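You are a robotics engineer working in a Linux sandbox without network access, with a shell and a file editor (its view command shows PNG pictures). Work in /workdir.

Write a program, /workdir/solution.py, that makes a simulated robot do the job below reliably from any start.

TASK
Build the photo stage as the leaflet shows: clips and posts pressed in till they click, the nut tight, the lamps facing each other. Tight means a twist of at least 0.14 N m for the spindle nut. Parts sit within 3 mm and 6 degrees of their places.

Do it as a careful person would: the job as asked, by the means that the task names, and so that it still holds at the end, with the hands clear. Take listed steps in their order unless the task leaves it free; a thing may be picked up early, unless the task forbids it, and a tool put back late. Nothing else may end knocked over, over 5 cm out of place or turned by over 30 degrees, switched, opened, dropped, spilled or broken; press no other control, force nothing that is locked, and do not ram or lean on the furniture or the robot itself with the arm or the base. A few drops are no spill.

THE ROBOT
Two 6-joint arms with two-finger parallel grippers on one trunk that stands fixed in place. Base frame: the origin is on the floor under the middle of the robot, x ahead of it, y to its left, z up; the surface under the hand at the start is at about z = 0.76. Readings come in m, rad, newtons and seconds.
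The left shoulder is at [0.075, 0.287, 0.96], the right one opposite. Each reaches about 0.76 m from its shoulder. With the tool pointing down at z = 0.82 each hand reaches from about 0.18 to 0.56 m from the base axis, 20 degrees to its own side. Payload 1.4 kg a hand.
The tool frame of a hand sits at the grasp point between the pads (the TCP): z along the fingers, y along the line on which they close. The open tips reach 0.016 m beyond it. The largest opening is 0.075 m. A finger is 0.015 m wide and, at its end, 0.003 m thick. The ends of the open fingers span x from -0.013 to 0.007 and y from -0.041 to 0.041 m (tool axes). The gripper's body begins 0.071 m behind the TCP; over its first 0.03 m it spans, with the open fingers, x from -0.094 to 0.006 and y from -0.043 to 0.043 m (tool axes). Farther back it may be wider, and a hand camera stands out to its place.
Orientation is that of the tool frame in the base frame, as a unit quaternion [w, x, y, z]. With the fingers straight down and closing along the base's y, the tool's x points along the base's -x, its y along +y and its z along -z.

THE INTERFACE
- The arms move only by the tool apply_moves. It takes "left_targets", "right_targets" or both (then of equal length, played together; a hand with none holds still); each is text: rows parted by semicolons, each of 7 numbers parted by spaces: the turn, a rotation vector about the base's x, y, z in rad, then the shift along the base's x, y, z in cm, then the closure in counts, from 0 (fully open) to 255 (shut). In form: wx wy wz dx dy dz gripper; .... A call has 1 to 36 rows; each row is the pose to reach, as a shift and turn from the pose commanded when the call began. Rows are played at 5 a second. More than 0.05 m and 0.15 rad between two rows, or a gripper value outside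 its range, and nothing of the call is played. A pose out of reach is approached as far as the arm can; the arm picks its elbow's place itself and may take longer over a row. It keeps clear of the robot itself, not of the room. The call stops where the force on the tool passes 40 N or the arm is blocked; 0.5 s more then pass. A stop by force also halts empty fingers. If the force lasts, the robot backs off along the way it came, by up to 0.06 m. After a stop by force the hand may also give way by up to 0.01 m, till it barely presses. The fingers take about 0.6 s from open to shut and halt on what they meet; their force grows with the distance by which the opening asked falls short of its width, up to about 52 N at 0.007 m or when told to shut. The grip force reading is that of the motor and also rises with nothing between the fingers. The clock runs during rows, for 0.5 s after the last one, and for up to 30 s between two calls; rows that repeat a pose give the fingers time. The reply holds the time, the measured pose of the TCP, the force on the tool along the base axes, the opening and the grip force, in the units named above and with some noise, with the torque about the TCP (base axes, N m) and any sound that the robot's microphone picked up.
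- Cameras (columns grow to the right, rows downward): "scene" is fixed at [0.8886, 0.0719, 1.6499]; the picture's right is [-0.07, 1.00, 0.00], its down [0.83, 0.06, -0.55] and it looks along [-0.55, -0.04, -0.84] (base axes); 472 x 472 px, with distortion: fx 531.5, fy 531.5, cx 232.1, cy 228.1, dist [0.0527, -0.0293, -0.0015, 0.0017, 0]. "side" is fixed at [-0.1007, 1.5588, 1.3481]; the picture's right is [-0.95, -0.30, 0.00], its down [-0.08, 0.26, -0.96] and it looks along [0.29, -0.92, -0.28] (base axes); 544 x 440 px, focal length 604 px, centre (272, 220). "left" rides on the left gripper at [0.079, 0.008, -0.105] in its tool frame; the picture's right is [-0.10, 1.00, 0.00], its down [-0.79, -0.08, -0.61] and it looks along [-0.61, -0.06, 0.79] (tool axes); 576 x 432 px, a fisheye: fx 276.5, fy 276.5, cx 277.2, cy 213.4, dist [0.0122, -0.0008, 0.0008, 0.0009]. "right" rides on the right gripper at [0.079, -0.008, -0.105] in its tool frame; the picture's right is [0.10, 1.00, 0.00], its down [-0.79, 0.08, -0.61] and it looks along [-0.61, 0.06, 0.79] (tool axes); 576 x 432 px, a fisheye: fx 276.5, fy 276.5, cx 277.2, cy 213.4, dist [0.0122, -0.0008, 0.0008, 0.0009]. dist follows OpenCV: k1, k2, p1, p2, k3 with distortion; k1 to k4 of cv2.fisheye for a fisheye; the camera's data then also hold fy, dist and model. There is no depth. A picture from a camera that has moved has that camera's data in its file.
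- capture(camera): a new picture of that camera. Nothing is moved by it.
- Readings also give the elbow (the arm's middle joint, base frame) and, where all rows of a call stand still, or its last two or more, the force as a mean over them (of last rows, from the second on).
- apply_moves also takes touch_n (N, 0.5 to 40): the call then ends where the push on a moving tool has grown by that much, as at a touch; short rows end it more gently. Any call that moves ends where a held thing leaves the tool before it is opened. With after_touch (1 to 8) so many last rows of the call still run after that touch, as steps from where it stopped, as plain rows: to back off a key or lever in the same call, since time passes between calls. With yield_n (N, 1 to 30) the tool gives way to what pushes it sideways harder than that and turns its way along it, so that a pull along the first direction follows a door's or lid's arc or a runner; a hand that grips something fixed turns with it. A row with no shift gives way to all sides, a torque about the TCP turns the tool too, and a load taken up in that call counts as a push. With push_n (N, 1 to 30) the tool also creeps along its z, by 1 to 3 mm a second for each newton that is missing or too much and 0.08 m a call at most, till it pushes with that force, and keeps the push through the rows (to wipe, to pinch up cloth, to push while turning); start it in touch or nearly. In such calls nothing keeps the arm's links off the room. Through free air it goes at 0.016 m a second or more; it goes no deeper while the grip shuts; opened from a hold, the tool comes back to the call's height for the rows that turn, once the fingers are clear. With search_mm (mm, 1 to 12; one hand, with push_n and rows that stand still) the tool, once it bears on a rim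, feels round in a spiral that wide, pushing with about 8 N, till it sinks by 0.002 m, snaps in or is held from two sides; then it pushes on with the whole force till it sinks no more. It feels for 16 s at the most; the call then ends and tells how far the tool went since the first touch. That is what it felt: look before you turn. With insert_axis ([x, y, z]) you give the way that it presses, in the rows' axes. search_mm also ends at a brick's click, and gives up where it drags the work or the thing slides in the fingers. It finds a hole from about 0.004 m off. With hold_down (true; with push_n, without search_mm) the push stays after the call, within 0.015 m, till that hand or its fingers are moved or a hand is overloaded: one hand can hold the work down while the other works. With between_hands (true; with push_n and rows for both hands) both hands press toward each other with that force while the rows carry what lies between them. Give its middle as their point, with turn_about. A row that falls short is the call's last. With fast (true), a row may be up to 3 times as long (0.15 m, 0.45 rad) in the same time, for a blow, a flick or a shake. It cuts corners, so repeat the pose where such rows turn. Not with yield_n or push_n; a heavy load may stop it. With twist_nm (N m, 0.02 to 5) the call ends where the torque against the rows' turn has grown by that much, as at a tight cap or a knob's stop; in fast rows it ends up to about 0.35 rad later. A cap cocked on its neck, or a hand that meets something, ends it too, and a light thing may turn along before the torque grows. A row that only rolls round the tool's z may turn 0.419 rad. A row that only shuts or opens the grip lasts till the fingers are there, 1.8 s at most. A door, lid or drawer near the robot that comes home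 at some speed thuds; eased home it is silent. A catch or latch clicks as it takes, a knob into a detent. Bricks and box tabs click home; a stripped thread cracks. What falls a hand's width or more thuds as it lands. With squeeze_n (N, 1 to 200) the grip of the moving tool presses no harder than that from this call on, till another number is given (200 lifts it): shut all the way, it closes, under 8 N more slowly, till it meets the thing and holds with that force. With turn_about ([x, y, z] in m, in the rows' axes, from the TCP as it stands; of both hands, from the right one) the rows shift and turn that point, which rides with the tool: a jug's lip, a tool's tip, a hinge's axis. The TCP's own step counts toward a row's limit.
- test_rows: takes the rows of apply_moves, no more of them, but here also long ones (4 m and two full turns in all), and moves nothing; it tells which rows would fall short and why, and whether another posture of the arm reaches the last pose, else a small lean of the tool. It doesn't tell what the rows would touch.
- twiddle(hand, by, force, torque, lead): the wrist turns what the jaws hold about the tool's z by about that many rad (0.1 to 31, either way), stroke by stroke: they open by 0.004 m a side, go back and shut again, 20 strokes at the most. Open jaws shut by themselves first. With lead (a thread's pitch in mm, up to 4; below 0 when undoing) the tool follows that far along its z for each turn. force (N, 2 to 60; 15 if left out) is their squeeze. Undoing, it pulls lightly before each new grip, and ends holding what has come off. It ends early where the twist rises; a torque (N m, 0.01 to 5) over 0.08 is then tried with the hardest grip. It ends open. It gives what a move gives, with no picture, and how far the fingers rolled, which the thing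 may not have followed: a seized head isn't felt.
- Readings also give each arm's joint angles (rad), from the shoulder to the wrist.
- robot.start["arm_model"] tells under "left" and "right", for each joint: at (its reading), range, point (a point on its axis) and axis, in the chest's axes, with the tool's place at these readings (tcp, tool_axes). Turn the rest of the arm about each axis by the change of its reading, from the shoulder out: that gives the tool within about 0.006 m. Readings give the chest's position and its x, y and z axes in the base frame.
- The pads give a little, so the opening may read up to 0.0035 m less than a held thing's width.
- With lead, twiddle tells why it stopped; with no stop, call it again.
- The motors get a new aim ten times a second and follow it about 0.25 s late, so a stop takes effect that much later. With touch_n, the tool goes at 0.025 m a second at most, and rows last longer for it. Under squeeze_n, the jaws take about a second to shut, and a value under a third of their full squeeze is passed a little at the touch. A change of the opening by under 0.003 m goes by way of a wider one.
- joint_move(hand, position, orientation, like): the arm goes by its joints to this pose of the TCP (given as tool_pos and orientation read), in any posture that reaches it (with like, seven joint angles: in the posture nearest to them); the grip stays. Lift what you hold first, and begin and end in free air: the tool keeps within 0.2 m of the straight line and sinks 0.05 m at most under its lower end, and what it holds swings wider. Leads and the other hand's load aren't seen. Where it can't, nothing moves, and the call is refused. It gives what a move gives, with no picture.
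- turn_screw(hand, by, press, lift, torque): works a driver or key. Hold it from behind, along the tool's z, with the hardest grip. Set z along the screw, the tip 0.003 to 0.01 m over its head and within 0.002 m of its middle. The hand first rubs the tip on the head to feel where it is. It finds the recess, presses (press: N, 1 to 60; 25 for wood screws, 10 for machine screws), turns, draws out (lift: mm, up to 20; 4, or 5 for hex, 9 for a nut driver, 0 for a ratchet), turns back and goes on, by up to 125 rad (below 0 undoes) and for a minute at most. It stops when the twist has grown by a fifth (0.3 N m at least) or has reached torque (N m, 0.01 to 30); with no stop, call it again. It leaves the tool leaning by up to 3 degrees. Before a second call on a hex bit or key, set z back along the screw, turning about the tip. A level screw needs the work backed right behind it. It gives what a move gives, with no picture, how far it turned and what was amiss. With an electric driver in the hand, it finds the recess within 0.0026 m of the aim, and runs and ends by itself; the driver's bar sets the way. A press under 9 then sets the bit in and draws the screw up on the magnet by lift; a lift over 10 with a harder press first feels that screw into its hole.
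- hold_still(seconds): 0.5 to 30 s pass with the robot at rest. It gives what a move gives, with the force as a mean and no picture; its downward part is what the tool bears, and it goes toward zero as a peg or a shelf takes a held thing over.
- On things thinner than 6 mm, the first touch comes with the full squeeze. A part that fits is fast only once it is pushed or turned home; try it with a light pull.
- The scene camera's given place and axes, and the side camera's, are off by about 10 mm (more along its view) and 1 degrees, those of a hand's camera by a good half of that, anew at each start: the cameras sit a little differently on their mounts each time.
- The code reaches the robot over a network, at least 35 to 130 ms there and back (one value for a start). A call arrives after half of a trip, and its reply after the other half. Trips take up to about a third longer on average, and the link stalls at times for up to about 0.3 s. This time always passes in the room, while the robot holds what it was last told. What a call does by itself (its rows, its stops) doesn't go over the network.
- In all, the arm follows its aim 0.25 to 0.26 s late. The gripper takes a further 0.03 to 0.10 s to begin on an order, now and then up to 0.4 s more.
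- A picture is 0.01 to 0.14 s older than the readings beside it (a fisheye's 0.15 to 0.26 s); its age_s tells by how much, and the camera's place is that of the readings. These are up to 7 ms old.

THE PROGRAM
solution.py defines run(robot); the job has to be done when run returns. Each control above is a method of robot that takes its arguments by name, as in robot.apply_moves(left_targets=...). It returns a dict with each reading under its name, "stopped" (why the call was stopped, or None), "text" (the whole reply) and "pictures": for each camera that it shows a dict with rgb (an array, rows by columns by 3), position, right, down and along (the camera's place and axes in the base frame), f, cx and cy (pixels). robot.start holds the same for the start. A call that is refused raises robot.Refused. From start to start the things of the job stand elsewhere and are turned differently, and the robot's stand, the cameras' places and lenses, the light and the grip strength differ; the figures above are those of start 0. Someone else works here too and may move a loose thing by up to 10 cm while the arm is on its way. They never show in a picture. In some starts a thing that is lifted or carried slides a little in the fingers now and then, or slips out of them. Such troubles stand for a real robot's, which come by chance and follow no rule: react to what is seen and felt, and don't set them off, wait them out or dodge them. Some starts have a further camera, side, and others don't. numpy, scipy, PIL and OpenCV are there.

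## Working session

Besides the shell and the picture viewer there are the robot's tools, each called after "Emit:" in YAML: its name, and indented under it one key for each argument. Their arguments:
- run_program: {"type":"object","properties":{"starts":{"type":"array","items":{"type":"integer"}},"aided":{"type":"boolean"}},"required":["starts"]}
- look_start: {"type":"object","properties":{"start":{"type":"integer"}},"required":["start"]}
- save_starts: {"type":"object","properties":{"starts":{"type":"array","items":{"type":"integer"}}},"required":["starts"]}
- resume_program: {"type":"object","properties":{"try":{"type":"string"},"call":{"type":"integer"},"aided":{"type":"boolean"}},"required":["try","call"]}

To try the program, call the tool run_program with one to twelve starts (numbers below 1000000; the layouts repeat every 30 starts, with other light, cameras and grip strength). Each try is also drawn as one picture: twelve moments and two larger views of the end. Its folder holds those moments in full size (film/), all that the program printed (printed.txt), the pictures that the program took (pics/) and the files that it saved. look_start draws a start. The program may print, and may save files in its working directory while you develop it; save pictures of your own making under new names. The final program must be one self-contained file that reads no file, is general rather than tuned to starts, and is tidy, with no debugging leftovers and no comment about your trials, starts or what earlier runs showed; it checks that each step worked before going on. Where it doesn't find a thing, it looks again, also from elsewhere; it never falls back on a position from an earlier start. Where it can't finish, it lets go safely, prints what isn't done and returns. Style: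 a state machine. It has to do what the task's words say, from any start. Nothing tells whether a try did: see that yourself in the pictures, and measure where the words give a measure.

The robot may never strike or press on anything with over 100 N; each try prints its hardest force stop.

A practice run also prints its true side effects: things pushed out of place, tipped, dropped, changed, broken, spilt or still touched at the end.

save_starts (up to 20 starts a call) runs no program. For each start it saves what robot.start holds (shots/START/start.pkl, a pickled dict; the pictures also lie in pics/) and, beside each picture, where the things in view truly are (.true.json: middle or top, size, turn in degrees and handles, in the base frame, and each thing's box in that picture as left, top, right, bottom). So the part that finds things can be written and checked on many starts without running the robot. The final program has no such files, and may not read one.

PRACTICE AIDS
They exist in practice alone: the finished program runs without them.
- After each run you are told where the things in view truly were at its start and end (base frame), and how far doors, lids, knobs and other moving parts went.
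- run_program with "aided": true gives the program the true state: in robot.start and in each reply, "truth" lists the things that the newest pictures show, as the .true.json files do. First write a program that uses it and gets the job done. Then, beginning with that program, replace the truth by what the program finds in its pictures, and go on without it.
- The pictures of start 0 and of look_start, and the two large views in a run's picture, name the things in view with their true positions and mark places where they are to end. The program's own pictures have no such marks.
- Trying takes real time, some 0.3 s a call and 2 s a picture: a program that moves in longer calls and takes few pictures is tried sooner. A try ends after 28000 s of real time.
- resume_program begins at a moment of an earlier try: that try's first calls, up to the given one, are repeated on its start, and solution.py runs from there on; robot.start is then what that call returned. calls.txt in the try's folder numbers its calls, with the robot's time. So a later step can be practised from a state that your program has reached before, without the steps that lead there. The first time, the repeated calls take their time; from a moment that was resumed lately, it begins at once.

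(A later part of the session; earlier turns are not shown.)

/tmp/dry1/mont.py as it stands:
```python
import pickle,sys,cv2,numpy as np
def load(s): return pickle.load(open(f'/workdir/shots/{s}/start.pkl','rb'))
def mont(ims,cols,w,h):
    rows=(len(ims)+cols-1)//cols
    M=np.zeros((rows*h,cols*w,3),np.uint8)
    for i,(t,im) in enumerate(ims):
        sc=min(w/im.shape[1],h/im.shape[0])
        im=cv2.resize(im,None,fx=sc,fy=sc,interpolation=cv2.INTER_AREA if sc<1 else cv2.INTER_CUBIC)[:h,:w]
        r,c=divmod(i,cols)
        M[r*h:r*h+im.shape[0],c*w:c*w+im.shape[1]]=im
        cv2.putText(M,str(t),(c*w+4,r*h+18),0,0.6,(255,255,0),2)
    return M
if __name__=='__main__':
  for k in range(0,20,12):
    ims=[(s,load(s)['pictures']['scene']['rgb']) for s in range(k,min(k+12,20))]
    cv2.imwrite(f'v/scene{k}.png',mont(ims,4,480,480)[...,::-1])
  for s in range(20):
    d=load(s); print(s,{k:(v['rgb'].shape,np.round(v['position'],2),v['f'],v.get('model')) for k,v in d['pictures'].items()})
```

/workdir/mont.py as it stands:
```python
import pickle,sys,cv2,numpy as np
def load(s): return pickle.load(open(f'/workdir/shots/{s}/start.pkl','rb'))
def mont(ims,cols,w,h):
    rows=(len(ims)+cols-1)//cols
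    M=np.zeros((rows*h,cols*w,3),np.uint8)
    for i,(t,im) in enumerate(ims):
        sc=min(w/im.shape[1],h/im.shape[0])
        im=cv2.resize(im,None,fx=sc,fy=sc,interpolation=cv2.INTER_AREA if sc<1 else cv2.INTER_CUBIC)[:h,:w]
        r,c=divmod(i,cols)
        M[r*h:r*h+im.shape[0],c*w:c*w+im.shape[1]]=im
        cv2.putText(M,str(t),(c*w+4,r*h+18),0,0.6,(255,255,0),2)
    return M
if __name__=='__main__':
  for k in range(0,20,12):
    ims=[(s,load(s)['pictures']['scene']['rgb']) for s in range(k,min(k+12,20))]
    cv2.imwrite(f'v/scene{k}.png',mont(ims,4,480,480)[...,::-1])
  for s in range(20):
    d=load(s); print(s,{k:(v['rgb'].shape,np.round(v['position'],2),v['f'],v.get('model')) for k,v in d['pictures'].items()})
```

```bash
cd /workdir && cat src/skills.py src/fitter.py src/seats.py
```

```text
# ---------------------------------------------------------------- handling parts

GRIP_FORCE = 40
SLIDE = np.diag(np.r_[np.radians([0.7, 4, 0.7]), 0.003, 0.0003, 0.003] ** 2)


def nearest_turn(kind, P, wanted):
    """The pose that looks the same as P and is nearest to a wanted one."""
    if not kind.round:
        return min((P @ turn for turn in kind.turns), key=lambda T: gap(T, wanted)[1])
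    M = (inv(P) @ wanted)[:3, :3]
    return P @ pose(rz(np.arctan2(M[1, 0] - M[0, 1], M[0, 0] + M[1, 1])))


class Handler(Finder):
    """Takes parts, passes them on and puts them down."""

    def present_grasp(self, thing):
        return Grasp(inv(thing.T), self.grasp.point, self.grasp.width, flat=self.grasp.flat, rough=self.grasp.rough)

    def close_on(self, thing, hand, grasp):
        """Shuts the fingers, which square the part up and centre it; if they have it, notes it as held."""
        world, arm = self.world, self.arms[hand]
        T = inv(world.tool(hand)) @ world.pose(thing)
        arm.shut(GRIP_FORCE / 2 if grasp.rough else GRIP_FORCE)
        if not max(0.5 * grasp.width if grasp.rough else grasp.width - 0.005, EMPTY) < arm.width < grasp.width + 0.004:
            return False
        R = rot(np.cross(T[:3, :3] @ grasp.T[:3, 1], [0, 1, 0])) @ T[:3, :3]
        cov = np.diag(np.r_[np.radians([1, 2, 1]), 0.0012, 0.0004, 0.0012] ** 2)
        world.put(thing, hand, pose(R, apply(T, grasp.point) * [1, 0, 1] - R @ grasp.point), about(cov, -R @ grasp.point))
        self.grasp = grasp
        return True

    def inspect(self, view, thing):
        """Takes in a thing from a close picture before it is grasped."""
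        if thing.parent is None:
            self.world.loosen(thing, spread(0.4, 2, 1.5, 0.4))
        if not self.observe(view, thing, spread(2, 7, 5, 1)):
            raise self.lost(thing, 'is not where it was')

    def grip(self, thing, option):
        """Goes over a part, looks, and closes on it; gives False where the look calls for another grasp."""
        world, hand, arm = self.world, option.hand, self.arms[option.hand]
        grasp = option.grasp.turned(inv(world.pose(thing)) @ option.pose)
        before = world.pose(thing)
        self.make_room(hand, [self.joints_for(hand, before @ grasp.T)])
        self.travel_to(hand, shifted(before @ grasp.T, LIFT * UP), OPENING)
        self.inspect(self.look(hand), thing)
        grasp = grasp.turned(inv(world.pose(thing)) @ nearest_turn(thing.kind, world.pose(thing), before))
        T = world.pose(thing) @ grasp.T
        far, turn = gap(T, option.pose @ option.grasp.T)
        if far > 0.007 or turn > 0.12:
            return False
        arm.open_to(grasp.opening)
        there = self.reach(hand, shifted(T, 0.006 * UP) if grasp.flat else T) < 0.006
        if there and grasp.flat:
            self.touch_down(hand, T)
        if not (there and self.close_on(thing, hand, grasp)):
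            arm.open_to(grasp.opening)
            world.loosen(thing, spread(2, 5, 3, 1))
            raise Trouble('the %s hand did not get the %s' % (hand, thing.name))
        return True

    def look_at_load(self, view, thing):
        """Takes in a held part, which may have slid in the fingers."""
        slide = about(SLIDE, -thing.T[:3, :3] @ self.grasp.point)
        self.world.loosen(thing, slide / 16)
        return self.observe(view, thing, 4 * slide)

    def let_go(self, thing, parent, T, cov):
        hand = thing.parent
        self.arms[hand].ease()
        self.arms[hand].open_to(self.grasp.opening)
        self.world.put(thing, parent, T, cov)
        self.lift(hand, LIFT)

    def put_down(self, thing, P):
        """Sets a held part down; a roughly held one has turned in the fingers, and has to be looked for anew."""
        world, hand = self.world, thing.parent
        self.make_room(hand, [self.joints_for(hand, P @ inv(thing.T))])
        self.travel_to(hand, shifted(P, 0.025 * UP) @ inv(thing.T))
        if not self.grasp.rough:
            self.look_at_load(self.look(hand), thing)
        if self.reach(hand, shifted(P, 0.007 * UP) @ inv(thing.T), 0.003) > 0.009:
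            raise Trouble('something lies where the %s was to be put down' % thing.name)
        self.touch_down(hand, P @ inv(thing.T))
        self.let_go(thing, None, pose(P[:3, :3], np.r_[world.pose(thing)[:2, 3], P[2, 3]]), spread(0.5, 3, 2, 0.5))
        thing.found = not self.grasp.rough

    def set_aside(self, thing):
        """Puts a held part down just as it is held, on a free place if one is in reach."""
        world, hand, P = self.world, thing.parent, self.world.pose(thing)
        foot = np.r_[apply(P, thing.kind.middle)[:2], apply(P, thing.kind.skin)[:, 2].min()]
        for spot in Planner(world, thing, self.board).spots():
            if leeway(world.joints_for(hand, shifted(P, spot - foot) @ inv(thing.T))) > 0.03:
                return self.put_down(thing, shifted(P, spot - foot))
        for _ in range(12):
            height = world.tool(hand)[2, 3]
            self.push(hand, (0, 0, 0), 2, 0.012)
            if world.tool(hand)[2, 3] > height - 0.004:
                break
        self.let_go(thing, None, world.pose(thing), spread(10, 10, 10, 10))

    def hand_over(self, thing, option):
        world, giver, taker, grasp = self.world, thing.parent, option.hand, option.grasp
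        self.travel_to(giver, option.pose @ inv(thing.T))
        self.look_at_load(self.look(giver), thing)
        self.travel_to(taker, backed(world.pose(thing) @ grasp.T, 0.045), grasp.opening, polite=False)
        seen = self.look_at_load(self.look(taker), thing)
        self.reach(taker, backed(world.pose(thing) @ grasp.T, 0.036))
        seen |= self.look_at_load(self.look(taker), thing)
        T, given = world.pose(thing) @ grasp.T, self.grasp
        if not (seen and self.reach(taker, T, 0.0015) < 0.004 and self.close_on(thing, taker, grasp)):
            self.arms[taker].open_to(grasp.opening)
            self.glide(taker, backed(T, 0.05))
            raise Trouble('the %s hand did not get the %s' % (taker, thing.name))
        self.arms[giver].open_to(given.opening)
        self.glide(giver, backed(world.tool(giver), 0.04))
        self.check_hold(taker)


# ---------------------------------------------------------------- fitting parts into their seats

# how far aside (mm) a part is set down at each try, and before which tries it is looked at
PECKS = ((0, 0), (0, 0), (1.5, 0), (-1.5, 0), (0, 1.5), (0, -1.5), (0, 0), (2, 2), (-2, -2), (2, -2), (-2, 2))
LOOKS = (0, 1, 6)


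class Fitter(Handler):
    """Brings held parts into their seats, and looks how they sit."""

    def host(self, step):
        return step.host.thing if step.host else self.base

    def goal(self, step):
        return self.world.pose(self.host(step)) @ step.seat

    def height(self, step):
        """How far a part is above its seat."""
        return (inv(self.goal(step)) @ self.world.pose(step.thing))[2, 3]

    def tool_at(self, step, height):
        """The pose of the tool at which the held part is at some height over its seat."""
        return shifted(self.world.pose(self.host(step)) @ step.turned, height * UP) @ inv(step.thing.T)

    def hover_pose(self, step):
        """The pose from which a dip of the shoulder brings the held part to the mouth of its seat."""
        hand = step.thing.parent
        q = self.joints_for(hand, self.tool_at(step, step.entry))
        up = q + np.eye(6)[1] * step.hover / jacobian(hand, q)[5, 1]
        return self.world.rough_tool(hand, up) @ inv(self.world.rough_tool(hand, q)) @ self.tool_at(step, step.entry)

    def sight_stage(self, view, step):
        seen = self.observe(view, self.base, spread(0.05, 3, 4, 0.2))
        for mark in step.marks:
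            self.observe(view, mark.thing, spread(0.3, 8, 0.2, 0.3) if mark.name == 'lamp' else None)
        return seen

    def sight(self, step, hands):
        """Looks at a held part and its seat; where the base doesn't show, it is looked for."""
        thing, seen = step.thing, False
        for hand in hands:
            view = self.look(hand)
            self.look_at_load(view, thing)
            seen |= self.sight_stage(view, step)
        if not seen and len(hands) > 1:
            self.world.loosen(self.base, spread(0, 15, 50, 0))
            self.lift(thing.parent, 0.06)
            self.find_base(OTHER[thing.parent])
            raise Trouble('the base was not where it had been')

    def watch(self, hand, step):
        """Brings a camera to see a held part and its seat from another side than the holder's camera does."""
        world, holder, thing = self.world, OTHER[hand], step.thing
        point = self.goal(step)[:3, 3] + step.entry * UP
        room, own = Room(world, hand), unit(world.camera(holder)[:3, 3] - point)
        marks = np.concatenate([apply(world.pose(thing), thing.kind.skin[::len(thing.kind.skin) // 20 + 1]),
                                point + self.chance.normal(0, 0.004, (12, 3)) * [1, 1, 0]])
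        hiding = [(finger_solids(round(self.arms[holder].width * 1000)), world.tool(holder))] + self.standing()
        views = []
        for q, T in viewpoints(world, hand, point + 0.01 * UP, 0.14, 0.4, self.chance, 1500, (-0.3, 1.1), 0.5):
            eye, over = (T @ MOUNTS[hand])[:3, 3], np.abs(apply(inv(self.board.T), T[:3, 3])[:2]) < (0.17, 0.32)
            way, far = unit(eye - point), np.linalg.norm(eye - point)
            if T[2, 3] > (0.84 if over.all() else 0.92):
                views.append((6 * far + abs(way @ own) + way[2] + 0.1 * np.abs(q - self.arms[hand].q).sum(), q, eye))
        best = None
        for cost, q, eye in sorted(views, key=lambda view: view[0])[:400]:
            if best and cost > best[0]:
                break
            if room.clearance(q, OPENING, far=0.035) > 0.03:
                rays, far = unit(marks - eye), np.linalg.norm(marks - eye, axis=1)
                along = np.clip(rays @ (room.other[:, :3] - eye).T, 0, far[:, None])
                aside = np.linalg.norm(eye + along[..., None] * rays[:, None] - room.other[:, :3], axis=-1)
                cost += 3 * np.mean((cast(hiding, eye, rays)[0] < far - 0.012) | (aside < room.other[:, 3]).any(1))
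                best = (cost, q) if not best or cost < best[0] else best
        if best is None or room.route(self.arms[hand].q, best[1], OPENING) is None:
            return False
        self.travel(hand, best[1], OPENING, polite=False)
        return True

    def check_room(self, step):
        """Makes sure that the hand, as it now holds the part, can bring it all the way home."""
        hand = step.thing.parent
        room = Room(self.world, hand, [step.thing], False)
        for height in (step.entry, 0.006 if self.grasp.flat else 0.0025):
            T = self.tool_at(step, height)
            if room.clearance(self.joints_for(hand, T), self.grasp.width, T) < -0.001:
                raise Trouble('the %s has slid too far in the fingers' % step.title)

    def insert(self, step):
        """Lines a held part up with its seat by two cameras, and tries until it has gone in."""
        world, thing = self.world, step.thing
        hand, arm = thing.parent, self.arms[thing.parent]
        world.loosen(self.base, spread(0, 0.2, 0.4, 0))
        self.make_room(hand, [self.joints_for(hand, T) for T in (self.hover_pose(step), self.tool_at(step, 0))])
        self.travel_to(hand, shifted(self.hover_pose(step), 0.008 * UP))
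        arm.ease()
        self.sight(step, [hand])
        self.glide(hand, self.hover_pose(step))
        hands = [hand] + [OTHER[hand]] * self.watch(OTHER[hand], step)
        for attempt, aside in enumerate(PECKS):
            if attempt in LOOKS:
                self.aim_at(step, (0, 0), 0.001)
                self.sight(step, hands)
                self.check_room(step)
            if self.aim_at(step, aside, 0.0004) > 0.003:
                continue
            arm.heard = []
            self.dip(hand, self.height(step) - step.entry + 0.005, thing.T[:3, 3])
            if self.start_thread(step) if step.fix == 'screw' else self.enter(step) and self.slide_home(step):
                return self.centre(step, hands) if thing.name == 'backdrop' else None
            if abs(self.height(step) - step.entry) < 0.004 and step.fix != 'screw':
                world.note_height(thing, self.host(step), step.entry - 0.0003 - self.height(step))
            arm.ease()
            if self.height(step) < step.entry - 0.004:
                self.lift(hand, step.entry + 0.002 - self.height(step))
            self.dip(hand, self.height(step) - step.entry - step.hover, thing.T[:3, 3])
        raise Trouble('the %s does not go into its seat' % step.title)

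    def aim_at(self, step, aside, within):
        thing = step.thing
        hand, point = thing.parent, thing.T[:3, 3]
        T = shifted(self.tool_at(step, step.entry), np.r_[aside, 0] / 1000)
        e = self.foresee(hand, T, point)[0]
        astray = abs(self.height(step) - step.entry - step.hover - 0.003) > 0.01
        if astray or np.linalg.norm(e[3:]) > 0.005 or np.linalg.norm(e[:3]) > 0.06:
            self.glide(hand, self.hover_pose(step))
        return self.line_up(hand, T, point, within, not thing.kind.round)

    def enter(self, step):
        """Wiggles a part that has met the rim; tells whether it is past it."""
        for force, wiggle in ((2, 1.5), (4, 3)):
            if self.height(step) > step.entry - 0.0045:
                self.push(step.thing.parent, step.thing.T[:3, 3], force, 0.003, wiggle, 12)
        return self.height(step) < step.entry - 0.0045

    def slide_home(self, step):
        """Pushes a part on till it stops; gives False where it has gone past its seat, or stuck at the mouth."""
        hand, point = step.thing.parent, step.thing.T[:3, 3]
        stuck, height = 0, self.height(step)
        while stuck < 4 and not (step.fix == 'click' and self.arms[hand].clicked()):
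            self.push(hand, point, (2, 4, 7, 10)[stuck], np.clip(height + 0.002, 0.002, 0.012), min(1.5 * stuck, 2.5),
                      12 if stuck else 6)
            moved, height = height - self.height(step), self.height(step)
            if height < -0.005:
                return False
            if moved < 0.0015:
                if height < 0.002 and step.fix != 'click':
                    break
                stuck += 1
        return height < step.entry - 0.007 or self.arms[hand].clicked()

    def centre(self, step, hands):
        """Slides a card along its clips to the middle."""
        hand = step.thing.parent
        for _ in range(4):
            self.arms[hand].ease()
            self.sight(step, hands)
            if np.linalg.norm(self.miss(hand, self.tool_at(step, 0), step.thing.T[:3, 3])[3:5]) < 0.0013:
                break
            self.reach(hand, self.tool_at(step, 0.0005), 0.0008)
        if self.height(step) > 0.0012:
            self.dip(hand, self.height(step) + 0.001, step.thing.T[:3, 3])

    def release(self, step):
        self.let_go(step.thing, self.host(step), step.place, spread(0.8, 2.5, 0.3, 1.5))

    def press_top(self, step):
        """Presses on a part's top with the fingertips, harder and harder; tells whether it has clicked."""
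        world, thing = self.world, step.thing
        planner = Planner(world, thing, self.board)
        options = planner.options(planner.alike(world.pose(thing)), 0.03, pokes_of(thing.kind))
        if not options:
            return False
        hand, poke = options[0].hand, options[0].grasp.turned(inv(world.pose(thing)) @ options[0].pose)
        arm, tip = self.arms[hand], apply(inv(poke.T), poke.point)
        self.make_room(hand, [self.joints_for(hand, options[0].pose @ options[0].grasp.T)])
        self.travel_to(hand, shifted(world.pose(thing) @ poke.T, 0.025 * UP), 0.04)
        view = self.look(hand)
        self.sight_stage(view, step)
        self.observe(view, thing)
        arm.open_to(poke.width)
        self.reach(hand, shifted(world.pose(thing) @ poke.T, 0.008 * UP), 0.001)
        arm.heard = []
        for force, travel in ((3, 0.008), (8, 0.002), (13, 0.002), (18, 0.002)):
            if not arm.clicked() and self.miss(hand, world.pose(thing) @ poke.T, tip)[5] < 0.006:
                self.push(hand, tip, force, travel, 0.0, 6)
        arm.ease()
        self.lift(hand, 0.03)
        return arm.clicked()

    def turn_straight(self, step):
        """Turns a lamp on its post."""
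        thing = step.thing
        planner = Planner(self.world, thing, self.board, step.troubles)
        options = planner.starts()
        if not options:
            raise Trouble('the %s is out of reach' % step.title)
        if self.grip(thing, options[0]):
            self.reach(thing.parent, self.tool_at(step, 0), 0.001)
            self.release(step)

    def examine(self, step, views):
        """Takes in a seated part from pictures; tells whether any showed it."""
        seen = False
        for view in views:
            self.sight_stage(view, step)
            seen |= self.observe(view, step.thing, spread(2, 8, 3 if step.name == 'backdrop' else 0.5, 6))
        return seen

    def fault(self, step):
        """What is amiss with a seated part: 'place', 'turn' or None."""
        e = offset(self.world.pose(step.thing), nearest_turn(step.thing.kind, self.goal(step), self.world.pose(step.thing)))
        if e[5] > 0.0027 or np.linalg.norm(e[3:5]) > 0.0023 or np.linalg.norm(e[:2]) > 0.08:
            return 'place'
        return 'turn' if step.name == 'lamp' and abs(e[2]) > 0.05 else None


# ---------------------------------------------------------------- the nut

NOTCH = 0.05
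# how far (rad) the wrist's roll is held back beyond its friction: 0.001 stands for 0.01 N m
SNUG, ENOUGH, TIGHT = 0.021, 0.023, 0.031
FREE_RUN, LONGEST_RUN = 35, 80


class NutFitter(Fitter):
    """Starts the nut on its thread, runs it down stroke by stroke, and tightens it."""

    def __init__(self, robot):
        super().__init__(robot)
        self.run_down = 0.0

    def arcs(self, hand, P, G, width, yaws):
        """The runs of yaws, clockwise, through which a hand can turn the nut at P with the grasp G."""
        room = Room(self.world, hand, [t for t in self.world.things if t.name in ('nut', 'platter')], False)

        def free(yaw):
            T = P @ pose(rz(yaw)) @ G
            q, over = (self.world.joints_for(hand, shifted(T, h * UP), False) for h in (0, 0.03))
            return leeway(q) > 0.07 and leeway(over) > 0.01 and room.clearance(q, width, T, 0.01) > 0.008

        return [list(run) for ok, run in itertools.groupby(yaws, free) if ok]

    def circle(self, hand, P, G, yaws, sink=0.0):
        return [self.joints_for(hand, shifted(P, -sink * i / len(yaws) * UP) @ pose(rz(yaw)) @ G) for i, yaw in enumerate(yaws)]

    def start_thread(self, step):
        """Turns the nut, which lies on the spindle, and tries with a light pull whether the thread has caught."""
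        world, nut = self.world, step.thing
        hand, arm, G = nut.parent, self.arms[nut.parent], inv(nut.T)
        self.push(hand, nut.T[:3, 3], 3, 0.002, 1.2, 9)
        arm.ease()
        P = world.pose(nut)
        arcs = self.arcs(hand, P, G, self.grasp.width, np.arange(0, -2.05, -0.1))
        if abs(self.height(step) - step.entry) > 0.006 or not arcs or arcs[0][0] < 0:
            return False
        goals = self.circle(hand, P, G, arcs[0], 0.0015)
        self.make_room(hand, goals)
        arm.send(arm.lead(goals))
        arm.ease()
        height = self.height(step)
        self.dip(hand, -0.009, nut.T[:3, 3])
        self.run_down = -arcs[0][-1]
        return self.height(step) < height + 0.005

    def best_stroke(self, step):
        """The hand, the grasp and the yaws of the longest stroke."""
        strokes = []
        for hand, grasp in itertools.product(HANDS, grasps_of('nut')):
            if -0.1 < grasp.T[0, 2] < 0.5:
                G = shifted(grasp.T, 0.003 * UP)
                strokes += [(hand, G, arc) for arc in self.arcs(hand, self.goal(step), G, 0.046, np.arange(6.3, -6.3, -0.1))]
        if not strokes:
            raise Trouble('the spindle is out of reach')
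        hand, G, arc = max(strokes, key=lambda stroke: min(len(stroke[2]), 40) - 25 * stroke[1][0, 2] ** 2)
        return hand, G, np.arange(arc[0], max(arc[-1], arc[0] - 4.2), -NOTCH)

    def held_back(self, arm):
        return arm.q[5] - arm.aim[5] - arm.band(arm.q)[1, 5]

    def stroke(self, hand, P, G, yaws):
        """Grips the nut and turns it till the arc ends or the twist has risen; gives the turn and the last twist.
        While it should run free, the grip is so light that it slips rather than turn the base."""
        arm, free = self.arms[hand], int((FREE_RUN - self.run_down) / NOTCH)
        self.reach(hand, P @ pose(rz(yaws[0])) @ G)
        arm.shut(14 if free > 0 else GRIP_FORCE)
        if not 0.02 < arm.width < 0.03:
            raise Trouble('the fingers did not get the nut')
        goals, k, twist = self.circle(hand, P, G, yaws, 0.0006), 0, 0.0
        while k < min(len(goals) - 1, free if free > 0 else 99) and twist < SNUG:
            k, last = min(min(k + 36, free) if free > 0 else k + 3, len(goals) - 1), k
            aims = arm.lead(goals[k:last:-2][::-1])
            arm.send(aims + aims[-1:])
            twist = self.held_back(arm)
        if twist >= SNUG and free <= 0:
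            rate = (goals[k] - goals[k - 1]) / NOTCH
            for _ in range(8):
                if twist < TIGHT:
                    arm.send([arm.aim + rate * 0.025 * s for s in (0.5, 1, 1)])
                    twist = self.held_back(arm)
        arm.ease()
        arm.open_to(0.046)
        self.run_down += k * NOTCH
        return k * NOTCH, twist

    def tighten(self, step):
        """Turns the nut until two grips in a row find it tight; gives the hand that did it."""
        hand, G, yaws = self.best_stroke(step)
        world, arm, tight = self.world, self.arms[hand], 0
        self.park(OTHER[hand])
        self.travel_to(hand, shifted(self.goal(step), 0.03 * UP) @ pose(rz(yaws[0])) @ G, 0.046)
        for count in range(40):
            if count % 4 == 0 or tight:
                world.loosen(self.base, spread(0, 2 if tight else 0.3, 1.0, 0))
                self.sight_stage(self.look(hand), step)
            careful = self.run_down > FREE_RUN - NOTCH
            turn, twist = self.stroke(hand, self.goal(step), G, yaws)
            tight = (careful and twist >= ENOUGH) * (1 + tight * (turn < 0.5))
            if tight == 2 or self.run_down > LONGEST_RUN:
                break
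            back = yaws[:round(turn / NOTCH) + 1:2][::-1]
            arm.follow(self.circle(hand, shifted(self.goal(step), 0.008 * UP), G, back))
        self.lift(hand, LIFT)
        world.loosen(self.base, spread(0, 3, 2, 0))
        if tight < 2:
            raise Trouble('the nut does not get tight')
        return hand


# ---------------------------------------------------------------- the job, as the leaflet shows it

class Step:
    """A part and its seat: the step whose part carries it (else the base), its pose there (mm, degrees),
    how far it slides in, from how high over that it is lined up, how it is made fast, and what is to be seen beside it."""

    def __init__(self, title, name, host, point, yaw, entry, hover=14, fix=None, marks=()):
        self.title, self.name, self.host, self.fix, self.marks = title, name, host, fix, marks
        self.seat = self.turned = pose(rz(np.radians(yaw)), np.array(point) / 1000)
        self.entry, self.hover, self.rise = entry / 1000, hover / 1000, (entry + hover + 10) / 1000
        self.thing, self.done, self.troubles, self.moves = None, False, 0, 0

    @property
    def place(self):
        """The pose of the seated part; a round one counts as not turned."""
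        return self.seat if KINDS[self.name].round else self.turned


def leaflet_steps():
    ring = Step('bearing ring', 'ring', None, SPINDLE + (0,), 0, 36.6)
    platter = Step('platter', 'platter', None, SPINDLE + (10,), 0, 26.6)
    nut = Step('spindle nut', 'nut', None, SPINDLE + (27,), 0, 7.5, 16, fix='screw', marks=[platter])
    plinth = Step('plinth', 'plinth', None, SPINDLE + (15,), 0, 12, 24, marks=[platter])
    clips = [Step(side + ' clip', 'clip', None, at + (-11,), 90, 11, fix='click') for side, at in zip(HANDS, CLIP_SOCKETS)]
    posts = [Step(side + ' post', 'post', None, at + (-13,), 0, 13, fix='click') for side, at in zip(HANDS, POST_SOCKETS)]
    lamps = [Step(side + ' lamp', 'lamp', post, (0, 0, 73.3), -90 * SIDE[side], 11.7, marks=[post])
             for side, post in zip(HANDS, posts)]
    filters = [Step(name + ' filter', name, lamp, (13.6, 0, 2.9), 0, 33.1, marks=[lamp])
               for name, lamp in zip(('orange', 'blue'), lamps)]
    backdrop = Step('backdrop', 'backdrop', None, (CLIP_SOCKETS[0][0], 0, 5.8), 90, 17.2, marks=clips)
    return [ring, platter, nut, plinth] + clips + posts + lamps + filters + [backdrop]
```

```bash
cd /workdir && sleep 240; cat /tmp/fake3.out /tmp/fake22.out; grep -h "==\|TROUBLE" /tmp/f3/trace.txt | tail -30 | cut -c1-150; echo; grep -h "==\|TROUBLE" /tmp/f22/trace.txt | tail -30 | cut -c1-150
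```

```text
555 948 == planning left lamp wall 222 cpu 219
555 948 == seating left lamp wall 222 cpu 219
578 984 == verifying left lamp wall 229 cpu 226
580 985 == finishing left lamp wall 231 cpu 227
580 985 == choosing left lamp wall 231 cpu 228
580 985 == planning right lamp wall 231 cpu 228
580 985 == taking right lamp wall 231 cpu 228
588 999 == planning right lamp wall 234 cpu 230
588 999 == seating right lamp wall 234 cpu 230
609 1039 == verifying right lamp wall 241 cpu 237
611 1040 == finishing right lamp wall 242 cpu 239
611 1040 == choosing right lamp wall 243 cpu 239
611 1040 == planning orange filter wall 243 cpu 239
611 1040 == taking orange filter wall 243 cpu 239
619 1055 == planning orange filter wall 245 cpu 241
619 1055 == seating orange filter wall 245 cpu 241
646 1102 == verifying orange filter wall 252 cpu 247
648 1103 == finishing orange filter wall 253 cpu 249
648 1103 == choosing orange filter wall 253 cpu 249
648 1103 == planning blue filter wall 253 cpu 249
648 1103 == taking blue filter wall 254 cpu 250
656 1115 == planning blue filter wall 256 cpu 252
656 1115 == seating blue filter wall 256 cpu 252
684 1152 == verifying blue filter wall 262 cpu 258
686 1153 == finishing blue filter wall 263 cpu 259
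686 1153 == choosing blue filter wall 264 cpu 259
686 1153 == planning backdrop wall 264 cpu 259
686 1153 == taking backdrop wall 264 cpu 260
694 1168 == planning backdrop wall 266 cpu 262
694 1168 == seating backdrop wall 266 cpu 262

540 931 == taking right post wall 220 cpu 218
548 944 == planning right post wall 222 cpu 220
548 944 == seating right post wall 222 cpu 220
574 981 == finishing right post wall 228 cpu 225
574 981 == choosing right post wall 228 cpu 226
574 981 == planning left lamp wall 231 cpu 228
574 981 == taking left lamp wall 231 cpu 228
583 997 == planning left lamp wall 232 cpu 230
583 997 == seating left lamp wall 232 cpu 230
605 1037 == verifying left lamp wall 239 cpu 237
607 1038 == finishing left lamp wall 241 cpu 238
607 1038 == choosing left lamp wall 241 cpu 238
607 1038 == planning right lamp wall 241 cpu 238
607 1038 == taking right lamp wall 241 cpu 239
620 1059 == planning right lamp wall 244 cpu 241
620 1059 == seating right lamp wall 244 cpu 241
641 1090 == verifying right lamp wall 250 cpu 247
643 1090 == finishing right lamp wall 251 cpu 249
643 1090 == choosing right lamp wall 252 cpu 249
643 1090 == planning orange filter wall 252 cpu 249
643 1090 == taking orange filter wall 252 cpu 249
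652 1107 == planning orange filter wall 253 cpu 251
652 1107 == seating orange filter wall 253 cpu 251
679 1154 == verifying orange filter wall 259 cpu 256
682 1156 == finishing orange filter wall 260 cpu 257
682 1156 == choosing orange filter wall 260 cpu 258
682 1156 == planning blue filter wall 260 cpu 258
682 1156 == taking blue filter wall 261 cpu 258
690 1169 == planning blue filter wall 263 cpu 260
690 1169 == seating blue filter wall 263 cpu 260
```

```bash
cd /workdir && cat src/search.py src/survey.py
```

```text
# ---------------------------------------------------------------- finding the kit and its parts

# kind: (paint, height of its patch, radius of the patch's hole, radius of the patch)
PATCHES = {'ring': ('blue', 0.009, 0.0121, 0.0235), 'platter': ('white', 0.005, 0, 0.06), 'nut': ('brass', 0.008, 0, 0.013),
           'plinth': ('red', 0.02, 0, 0.027), 'clip': ('yellow', 0.012, 0, 0.015), 'orange': ('orange', 0.005, 0, 0.022),
           'blue': ('blue', 0.005, 0, 0.022)}
# kind: (height of its outline, half its length, half its width)
OBLONGS = {'lamp': (0.034, 0.018, 0.023), 'post': (0.008, 0.04, 0.007)}
# where the racks hold things, in the board's frame (mm, degrees)
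RACKED = {'post': ((112, -172, 2.5, 0), (112, -208, 2.5, 0)), 'orange': ((35, -261, 0, 90),), 'blue': ((35, -197, 0, 90),),
          'backdrop': ((55, 293, 0, 0),)}
# the least score at which a guess is believed, in the order in which the kinds are looked for
LEAST = {'backdrop': 0.7, 'post': 0.4, 'orange': 0.75, 'blue': 0.75, 'platter': 0.55, 'plinth': 0.85, 'ring': 0.5,
         'clip': 0.8, 'nut': 0.7, 'lamp': 0.48, 'base': 0.4, 'board': 0.2}
# by how much more a guess has to score for the search to end
SURE = 1.25
# the turns that leave a lamp's outer box as it is, no turn first
FLIPS = [pose(R, KINDS['lamp'].middle - R @ KINDS['lamp'].middle)
         for R in (rz(a * np.pi) @ ry(b * np.pi / 2) for a in range(2) for b in range(4))]
# places to look at, in the board's frame
SURVEY = ((-0.1, 0.1, 0), (-0.08, 0.27, 0), (0.12, 0.24, 0), (-0.1, -0.1, 0), (-0.08, -0.28, 0), (0.12, -0.22, 0))


class Finder(Surveyor):
    """Finds the kit and its parts in pictures."""

    def standing(self, but=None):
        return [(t.solids, self.world.pose(t)) for t in self.world.things
                if t.found and t is not but and t.parent not in HANDS]

    def bearers(self):
        return [(t.solids, self.world.pose(t)) for t in self.world.things
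                if t.found and (t in (self.base, self.board) or t.parent is self.base and t.name == 'platter')]

    def occupied(self, kind, T):
        middle = apply(T, kind.middle)
        return any(s.depth(apply(inv(self.world.pose(t)), middle)) < 0.004
                   for t in self.world.things if t.found and t.kind.holds and (t.parent is None or t.kind is kind)
                   for s in t.solids)

    def find_board(self, views):
        ground, kind = Ground(views, WHOLE_TABLE, cell=0.005), self.board.kind
        others, guesses = self.standing(self.board), []
        for point, yaw, _ in ground.peaks(ground.racks(), 2, 0.04):
            T = pose(rz(yaw), np.r_[point[:2], BOARD])
            some = zip(*(best_views(views, apply(T, s.middle), others, 3) for s in kind.solids[1:4]))
            some = [view for three in some for view in three]
            slid = [Guess(kind, T @ pose(None, (0, y, 0)), spread(0.1, 1.5, 4, 0.5)) for y in np.arange(-3, 4) * 0.008]
            guesses += [likeliest(slid, some, others)] if some else []
        best = max(guesses, key=lambda guess: guess.score, default=None)
        if best is not None and best.score > LEAST['board']:
            self.world.put(self.board, None, best.T, spread(0.1, 0.3, 1.5, 0.5))

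    def in_nest(self, thing, views, seats):
        """Guesses at a thing in the racks' places and in some seats."""
        racks = [self.world.pose(self.board) @ pose(rz(np.radians(yaw)), np.array([x, y, z]) / 1000)
                 for x, y, z, yaw in RACKED.get(thing.name, ())]
        others, cov = self.standing(thing), spread(0.7 if thing.name == 'post' else 2.5, 1, 2.2, 0.7)
        nests = [(T, best_views(views, apply(T, thing.kind.middle), others, 5)) for T in racks + list(seats)]
        return [likeliest([Guess(thing.kind, T, cov)], some, others) for T, some in nests if some]

    def lying_at(self, thing, views, point, yaws=None):
        """The best guess at a thing that lies about a point: in its usual ways, else in any."""
        kind, others, best = thing.kind, self.standing(thing), []
        some = best_views(views, point + 0.012 * UP, others, 5)
        usual = 1 if thing.name in ('lamp', 'plinth') else len(kind.rests)
        for rests, handicap in ((kind.rests[:usual], 0.0), (kind.rests[usual:], 0.07)):
            if some and rests and not any(guess.score > SURE * LEAST[thing.name] for guess in best):
                guesses = []
                for rest in rests:
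                    period = 2 * np.pi / (len(kind.turns) if abs(rest[2, 2]) > 0.9 else 1)
                    for yaw in np.arange(0, period - 0.01, np.pi / 6) if yaws is None else yaws:
                        cov = about(spread(5, 9 if yaws is None else 6, 2.5, 3), -rz(yaw) @ rest[:3, :3] @ kind.middle)
                        guesses.append(Guess(kind, pose(rz(yaw), point) @ rest, cov, handicap))
                flat = likeliest(guesses, some, others)
                cov = about(spread(14, 6, 2, 3), -flat.T[:3, :3] @ kind.middle)
                best += [flat, likeliest([Guess(kind, flat.T, cov, handicap + 0.02)], some, others)]
        best = max(best, key=lambda guess: guess.score, default=None)
        return self.faces_told(best, others) if best and kind.marks else best

    @staticmethod
    def faces_told(guess, others):
        """A guess at a lamp, turned the way round that its marks show, or else upright."""
        def odd(flip):
            return (guess.T @ flip)[2, 2] < 0.7

        kind, views = guess.kind, [view for view, _ in guess.fits]
        flip = max(FLIPS, key=lambda flip: np.mean([kind.marking(view, T @ flip, others) for view, T in guess.fits])
                   - 0.3 * odd(flip))
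        cov = about(spread(2, 2, 1, 1), -(guess.T @ flip)[:3, :3] @ kind.middle)
        return likeliest([Guess(kind, guess.T @ flip, cov, 0.04 * odd(flip))], views, others)

    def on_table(self, thing, views, area, wanted):
        """Guesses at a thing that lies somewhere in an area, until so many are sure."""
        world, ground, guesses = self.world, Ground(views, area, self.bearers()), []
        if thing.name in OBLONGS:
            votes = ground.oblongs(OBLONGS[thing.name][0], OBLONGS[thing.name][1:])
        elif thing.name in PATCHES:
            votes = ground.spots(*PATCHES[thing.name])
        else:
            return []
        taken = [(apply(world.pose(t), t.kind.middle), min(0.8 * t.kind.size, 0.02)) for t in world.things
                 if t.found and t.kind.holds]
        for point, yaw, _ in ground.peaks(votes, 7 if thing.name in OBLONGS else 4, 0.025, taken):
            sure = [apply(guess.T, guess.kind.middle) for guess in guesses if guess.score > SURE * LEAST[thing.name]]
            if len(sure) < wanted and all(np.linalg.norm(point[:2] - other[:2]) > 0.02 for other in sure):
                guess = self.lying_at(thing, views, point, yaw + np.arange(4) * np.pi / 2 if thing.name in OBLONGS else None)
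                guesses += [guess] if guess else []
        return guesses

    def settle(self, thing, guess):
        """Notes a thing as found; one that lies about flat on a level ground is taken to lie just so."""
        kind, T, cov = thing.kind, guess.T, guess.cov + spread(0.5, 1, 1.5, 1)
        for rest, turn in itertools.product(kind.rests, kind.turns):
            up = guess.T[:3, :3] @ (rest @ turn)[2, :3]
            R = rot(np.cross(up, UP)) @ guess.T[:3, :3]
            flat = pose(R, apply(guess.T, kind.middle) - R @ kind.middle)
            if up[2] > np.cos(0.07):
                points = apply(flat, kind.skin)
                floor = floor_at(self.bearers(), points[:, :2])
                clear = points[:, 2].min() - floor.max()
                if abs(clear) < 0.004 and np.mean(floor > floor.max() - 0.001) > 0.8:
                    T, cov = shifted(flat, -clear * UP), spread(0.4, 2, 2, 0.5)
                break
        self.world.put(thing, None, T, cov)
        thing.votes = 0.0

    def find(self, name, views, area, seats=(), leniency=1.0):
        """Looks for the missing things of one kind, first where they belong and then in an area."""
        missing = [t for t in self.world.things if t.name == name and not t.found]
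        for search in (lambda: self.in_nest(missing[0], views, seats),
                       lambda: self.on_table(missing[0], views, area, len(missing))):
            for guess in sorted(search() if missing else [], key=lambda guess: -guess.score):
                if missing and guess.score > leniency * LEAST[name] and not self.occupied(guess.kind, guess.T):
                    self.settle(missing.pop(0), guess)

    def find_all(self, views=(), seats=(), leniency=1.0, scatter=0.0):
        """Looks over the whole kit, for the board and for all that is missing."""
        places = SURVEY + scatter * self.chance.uniform(-1, 1, (len(SURVEY), 3)) * [1, 1, 0]
        middle = self.board.T if self.board.found else shifted(self.base.T, (BOARD - BASE_TOP) * UP)
        views = list(views) + self.survey(apply(middle, places))
        self.find_board(views)
        if not self.board.found:
            raise Trouble('the board is not to be seen')
        for name in LEAST:
            self.find(name, views, WHOLE_TABLE, [T for kind, T in seats if kind == name], leniency)

    def seek(self, thing, seat):
        """Looks for a thing around where it was last, then all over the table, again and again."""
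        last = apply(thing.T, thing.kind.middle)
        if last[2] > TABLE - 0.02:
            turns = self.chance.uniform(0, 2) + np.arange(3) * 2.1
            views = self.survey([np.r_[last[:2], BOARD] + 0.08 * rz(turn)[:, 0] for turn in turns])
            self.find(thing.name, views, (last[:2] - 0.14, last[:2] + 0.14), [seat])
        for leniency in (1.0, 0.8):
            if not thing.found:
                self.find_all((), [(thing.name, seat)], leniency, 0.06)
        if not thing.found:
            raise Trouble('the %s is not to be found' % thing.name)

    def observe(self, view, thing, move=None):
        """Takes in a thing from a picture if it shows there; by the spread move, if it clearly fits better so."""
        def shows(match):
            return match.quality >= 0.5 and match.count >= 20 and match.score > 0.7 * LEAST[thing.name]

        match = self.world.match(view, thing)
        if move is not None:
            other = self.world.match(view, thing, move=move)
            if shows(other) and other.score > 1.1 * match.score + 0.04:
                self.world.loosen(thing, move)
                match = other
        if shows(match):
            self.world.believe(view, thing, match)
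            if thing.kind.marks and self.mistaken(view, thing):
                raise Trouble('the lamp is not the way round that it seemed')
        return shows(match)

    def mistaken(self, view, thing):
        """Sums up, picture by picture, which way round a lamp's marks show it; turns it so once that is clear."""
        self.place(view)
        T, others = self.world.pose(thing), self.standing(thing)
        marks = np.array([thing.kind.marking(view, T @ flip, others) for flip in FLIPS])
        thing.votes = np.maximum(0.8 * thing.votes + marks - marks[0], -1)
        if thing.votes.max() < 0.9:
            return False
        flip = FLIPS[thing.votes.argmax()]
        thing.T, thing.votes = thing.T @ flip, 0.0
        if thing.parent in HANDS:
            self.grasp = self.grasp.turned(inv(flip))
        return True


# ---------------------------------------------------------------- getting one's bearings

class Surveyor(Body):
    """Learns the arms' errors from pictures of the base."""

    def __init__(self, robot):
        super().__init__(robot)
        self.base, self.board = self.world.add('base'), self.world.add('board')
        self.shots, self.grasp = [], None

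    def calibrate_mount(self, hand):
        for lean, y in ((1.0, 0.25), (1.2, 0.4), (0.8, 0.15), (1.4, 0.3)):
            self.travel_to(hand, tool_pose([0.42, y * SIDE[hand], 1.1], 0, lean))
            if self.world.check_mount(self.look(hand)):
                return

    def sight_base(self, view, searching):
        """Takes in the base from a picture; searching, also where it is far from where it was thought to be."""
        world, base, cam = self.world, self.base, self.world.camera(view.hand)
        matches = [world.match(view, base)] if base.found else []
        if searching and not any(m.quality > 0.75 for m in matches):
            for T in base_guesses(view, cam):
                guess = fit(view, cam, base.solids, T, spread(2, 1, 3, 5), world.bodies(base))
                if guess.quality > 0.6 and not base.found:
                    world.put(base, None, pose(rz(heading_of(guess.T)), np.r_[guess.T[:2, 3], BASE_TOP]),
                              spread(0.05, 10, 50, 0.3))
                if guess.quality > 0.6:
                    matches.append(world.match(view, base, guess.T, False))
        best = max(matches, key=lambda m: m.quality, default=None)
        if best is None or best.quality < 0.6 or best.count < 60:
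            return False
        world.believe(view, base, best)
        return True

    def shoot(self, hand):
        """A picture that is kept, with the arm's state, to be gone over again."""
        view = self.look(hand)
        self.shots.append((view, {h: copy.copy(arm) for h, arm in self.arms.items()}))
        return view

    def overlook(self, hand, target, near=0.28):
        """Goes high over a place, to look down on it as steeply as may be; tells whether it could."""
        room = Room(self.world, hand, other=False)
        views = [(unit(target - (T @ MOUNTS[hand])[:3, 3])[2] + 0.1 * abs(q[5]), q)
                 for q, T in viewpoints(self.world, hand, target, near, near + 0.09, self.chance, 500, (-0.1, 0.7))
                 if T[2, 3] > 0.95]
        for _, q in sorted(views, key=lambda view: view[0]):
            if room.clearance(q, OPENING, far=0.05) > 0.04:
                self.park(OTHER[hand])
                self.travel(hand, q, OPENING)
                return True
        return False

    def find_base(self, hand):
        """Looks down on the table here and there until the base shows."""
        places = [np.array([x, y, BASE_TOP]) for x, y in ((0.47, 0.1), (0.47, -0.05), (0.47, 0.25), (0.35, 0.1),
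                                                          (0.58, 0.1), (0.45, -0.2), (0.4, 0.35))]
        for place in [self.base.T[:3, 3]] * self.base.found + places:
            if self.overlook(hand, place, 0.33) and self.sight_base(self.shoot(hand), True):
                return
        raise Trouble('the base is not to be seen')

    def calibrate(self, hand, count=7):
        """Looks at the base from postures that lie far apart."""
        self.find_base(hand)
        room, middle = Room(self.world, hand), self.base.T[:3, 3]
        choices = [q for q, T in viewpoints(self.world, hand, middle, 0.24, 0.36, self.chance, 400)
                   if T[2, 3] > 0.94 and T[0, 3] < middle[0] + 0.03 and room.clearance(q, OPENING, far=0.05) > 0.04]
        tried, taken, scale = [self.arms[hand].q], 1, np.array([2, 1.5, 1.5, 1, 1, 0.5])
        while taken < count and len(tried) < 2 * count and choices:
            tried.append(choices.pop(cdist(choices * scale, tried * scale).min(1).argmax()))
            self.travel(hand, tried[-1])
            taken += self.sight_base(self.shoot(hand), True)
        if taken < 4:
            raise Trouble('too few pictures of the base')

    def review(self):
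        """Goes over the kept pictures again, now that the errors are roughly known."""
        world, now = self.world, dict(self.arms)
        for hand in HANDS:
            k = np.delete(world.k[hand], MOUNT)
            world.P[k], world.P[:, k] = 0, 0
            world.P[k, k] = (np.delete(ARM_SPREAD, MOUNT) * 0.7) ** 2
        world.put(self.base, None, self.base.T, spread(0.05, 1, 5, 0.3))
        for searching in (True, False):
            for view, arms in self.shots:
                self.arms.update(arms)
                world.age()
                self.sight_base(view, searching)
                self.place(view)
        self.arms.update(now)
        world.age()

    def survey(self, places):
        """Pictures from over some places, each taken by the nearer hand if it can."""
        views = []
        for place in sorted(places, key=lambda place: place[1]):
            for hand in sorted(HANDS, key=lambda hand: np.linalg.norm(shoulder(hand) - place)):
                if self.overlook(hand, place):
                    views.append(self.look(hand))
                    self.sight_base(views[-1], False)
                    self.place(views[-1])
                    break
        return views
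```

```bash
cd /workdir && sleep 20; cat /tmp/fake3.out /tmp/fake22.out; pgrep -f fake.py
```

```text
bearing ring 194; platter: the left hand did not get the platter
platter 255; spindle nut 658; plinth 705; left clip 753; right clip 792; left post 848; right post 891; left lamp 985; right lamp 1040; orange filter 1103; blue filter 1153; backdrop 1208; blue filter 1247; undone [] calls 742 t 1254 wall 289
robot time 1254 pictures 97 cpu 289
bearing ring 0.0; platter 0.0; spindle nut 0.0; plinth 0.0; left clip 0.0; right clip 0.0; left post 0.0; right post 0.0; left lamp 0.0; right lamp 0.0; orange filter 0.0; blue filter 0.0; backdrop 0.0; 22301
22303
```

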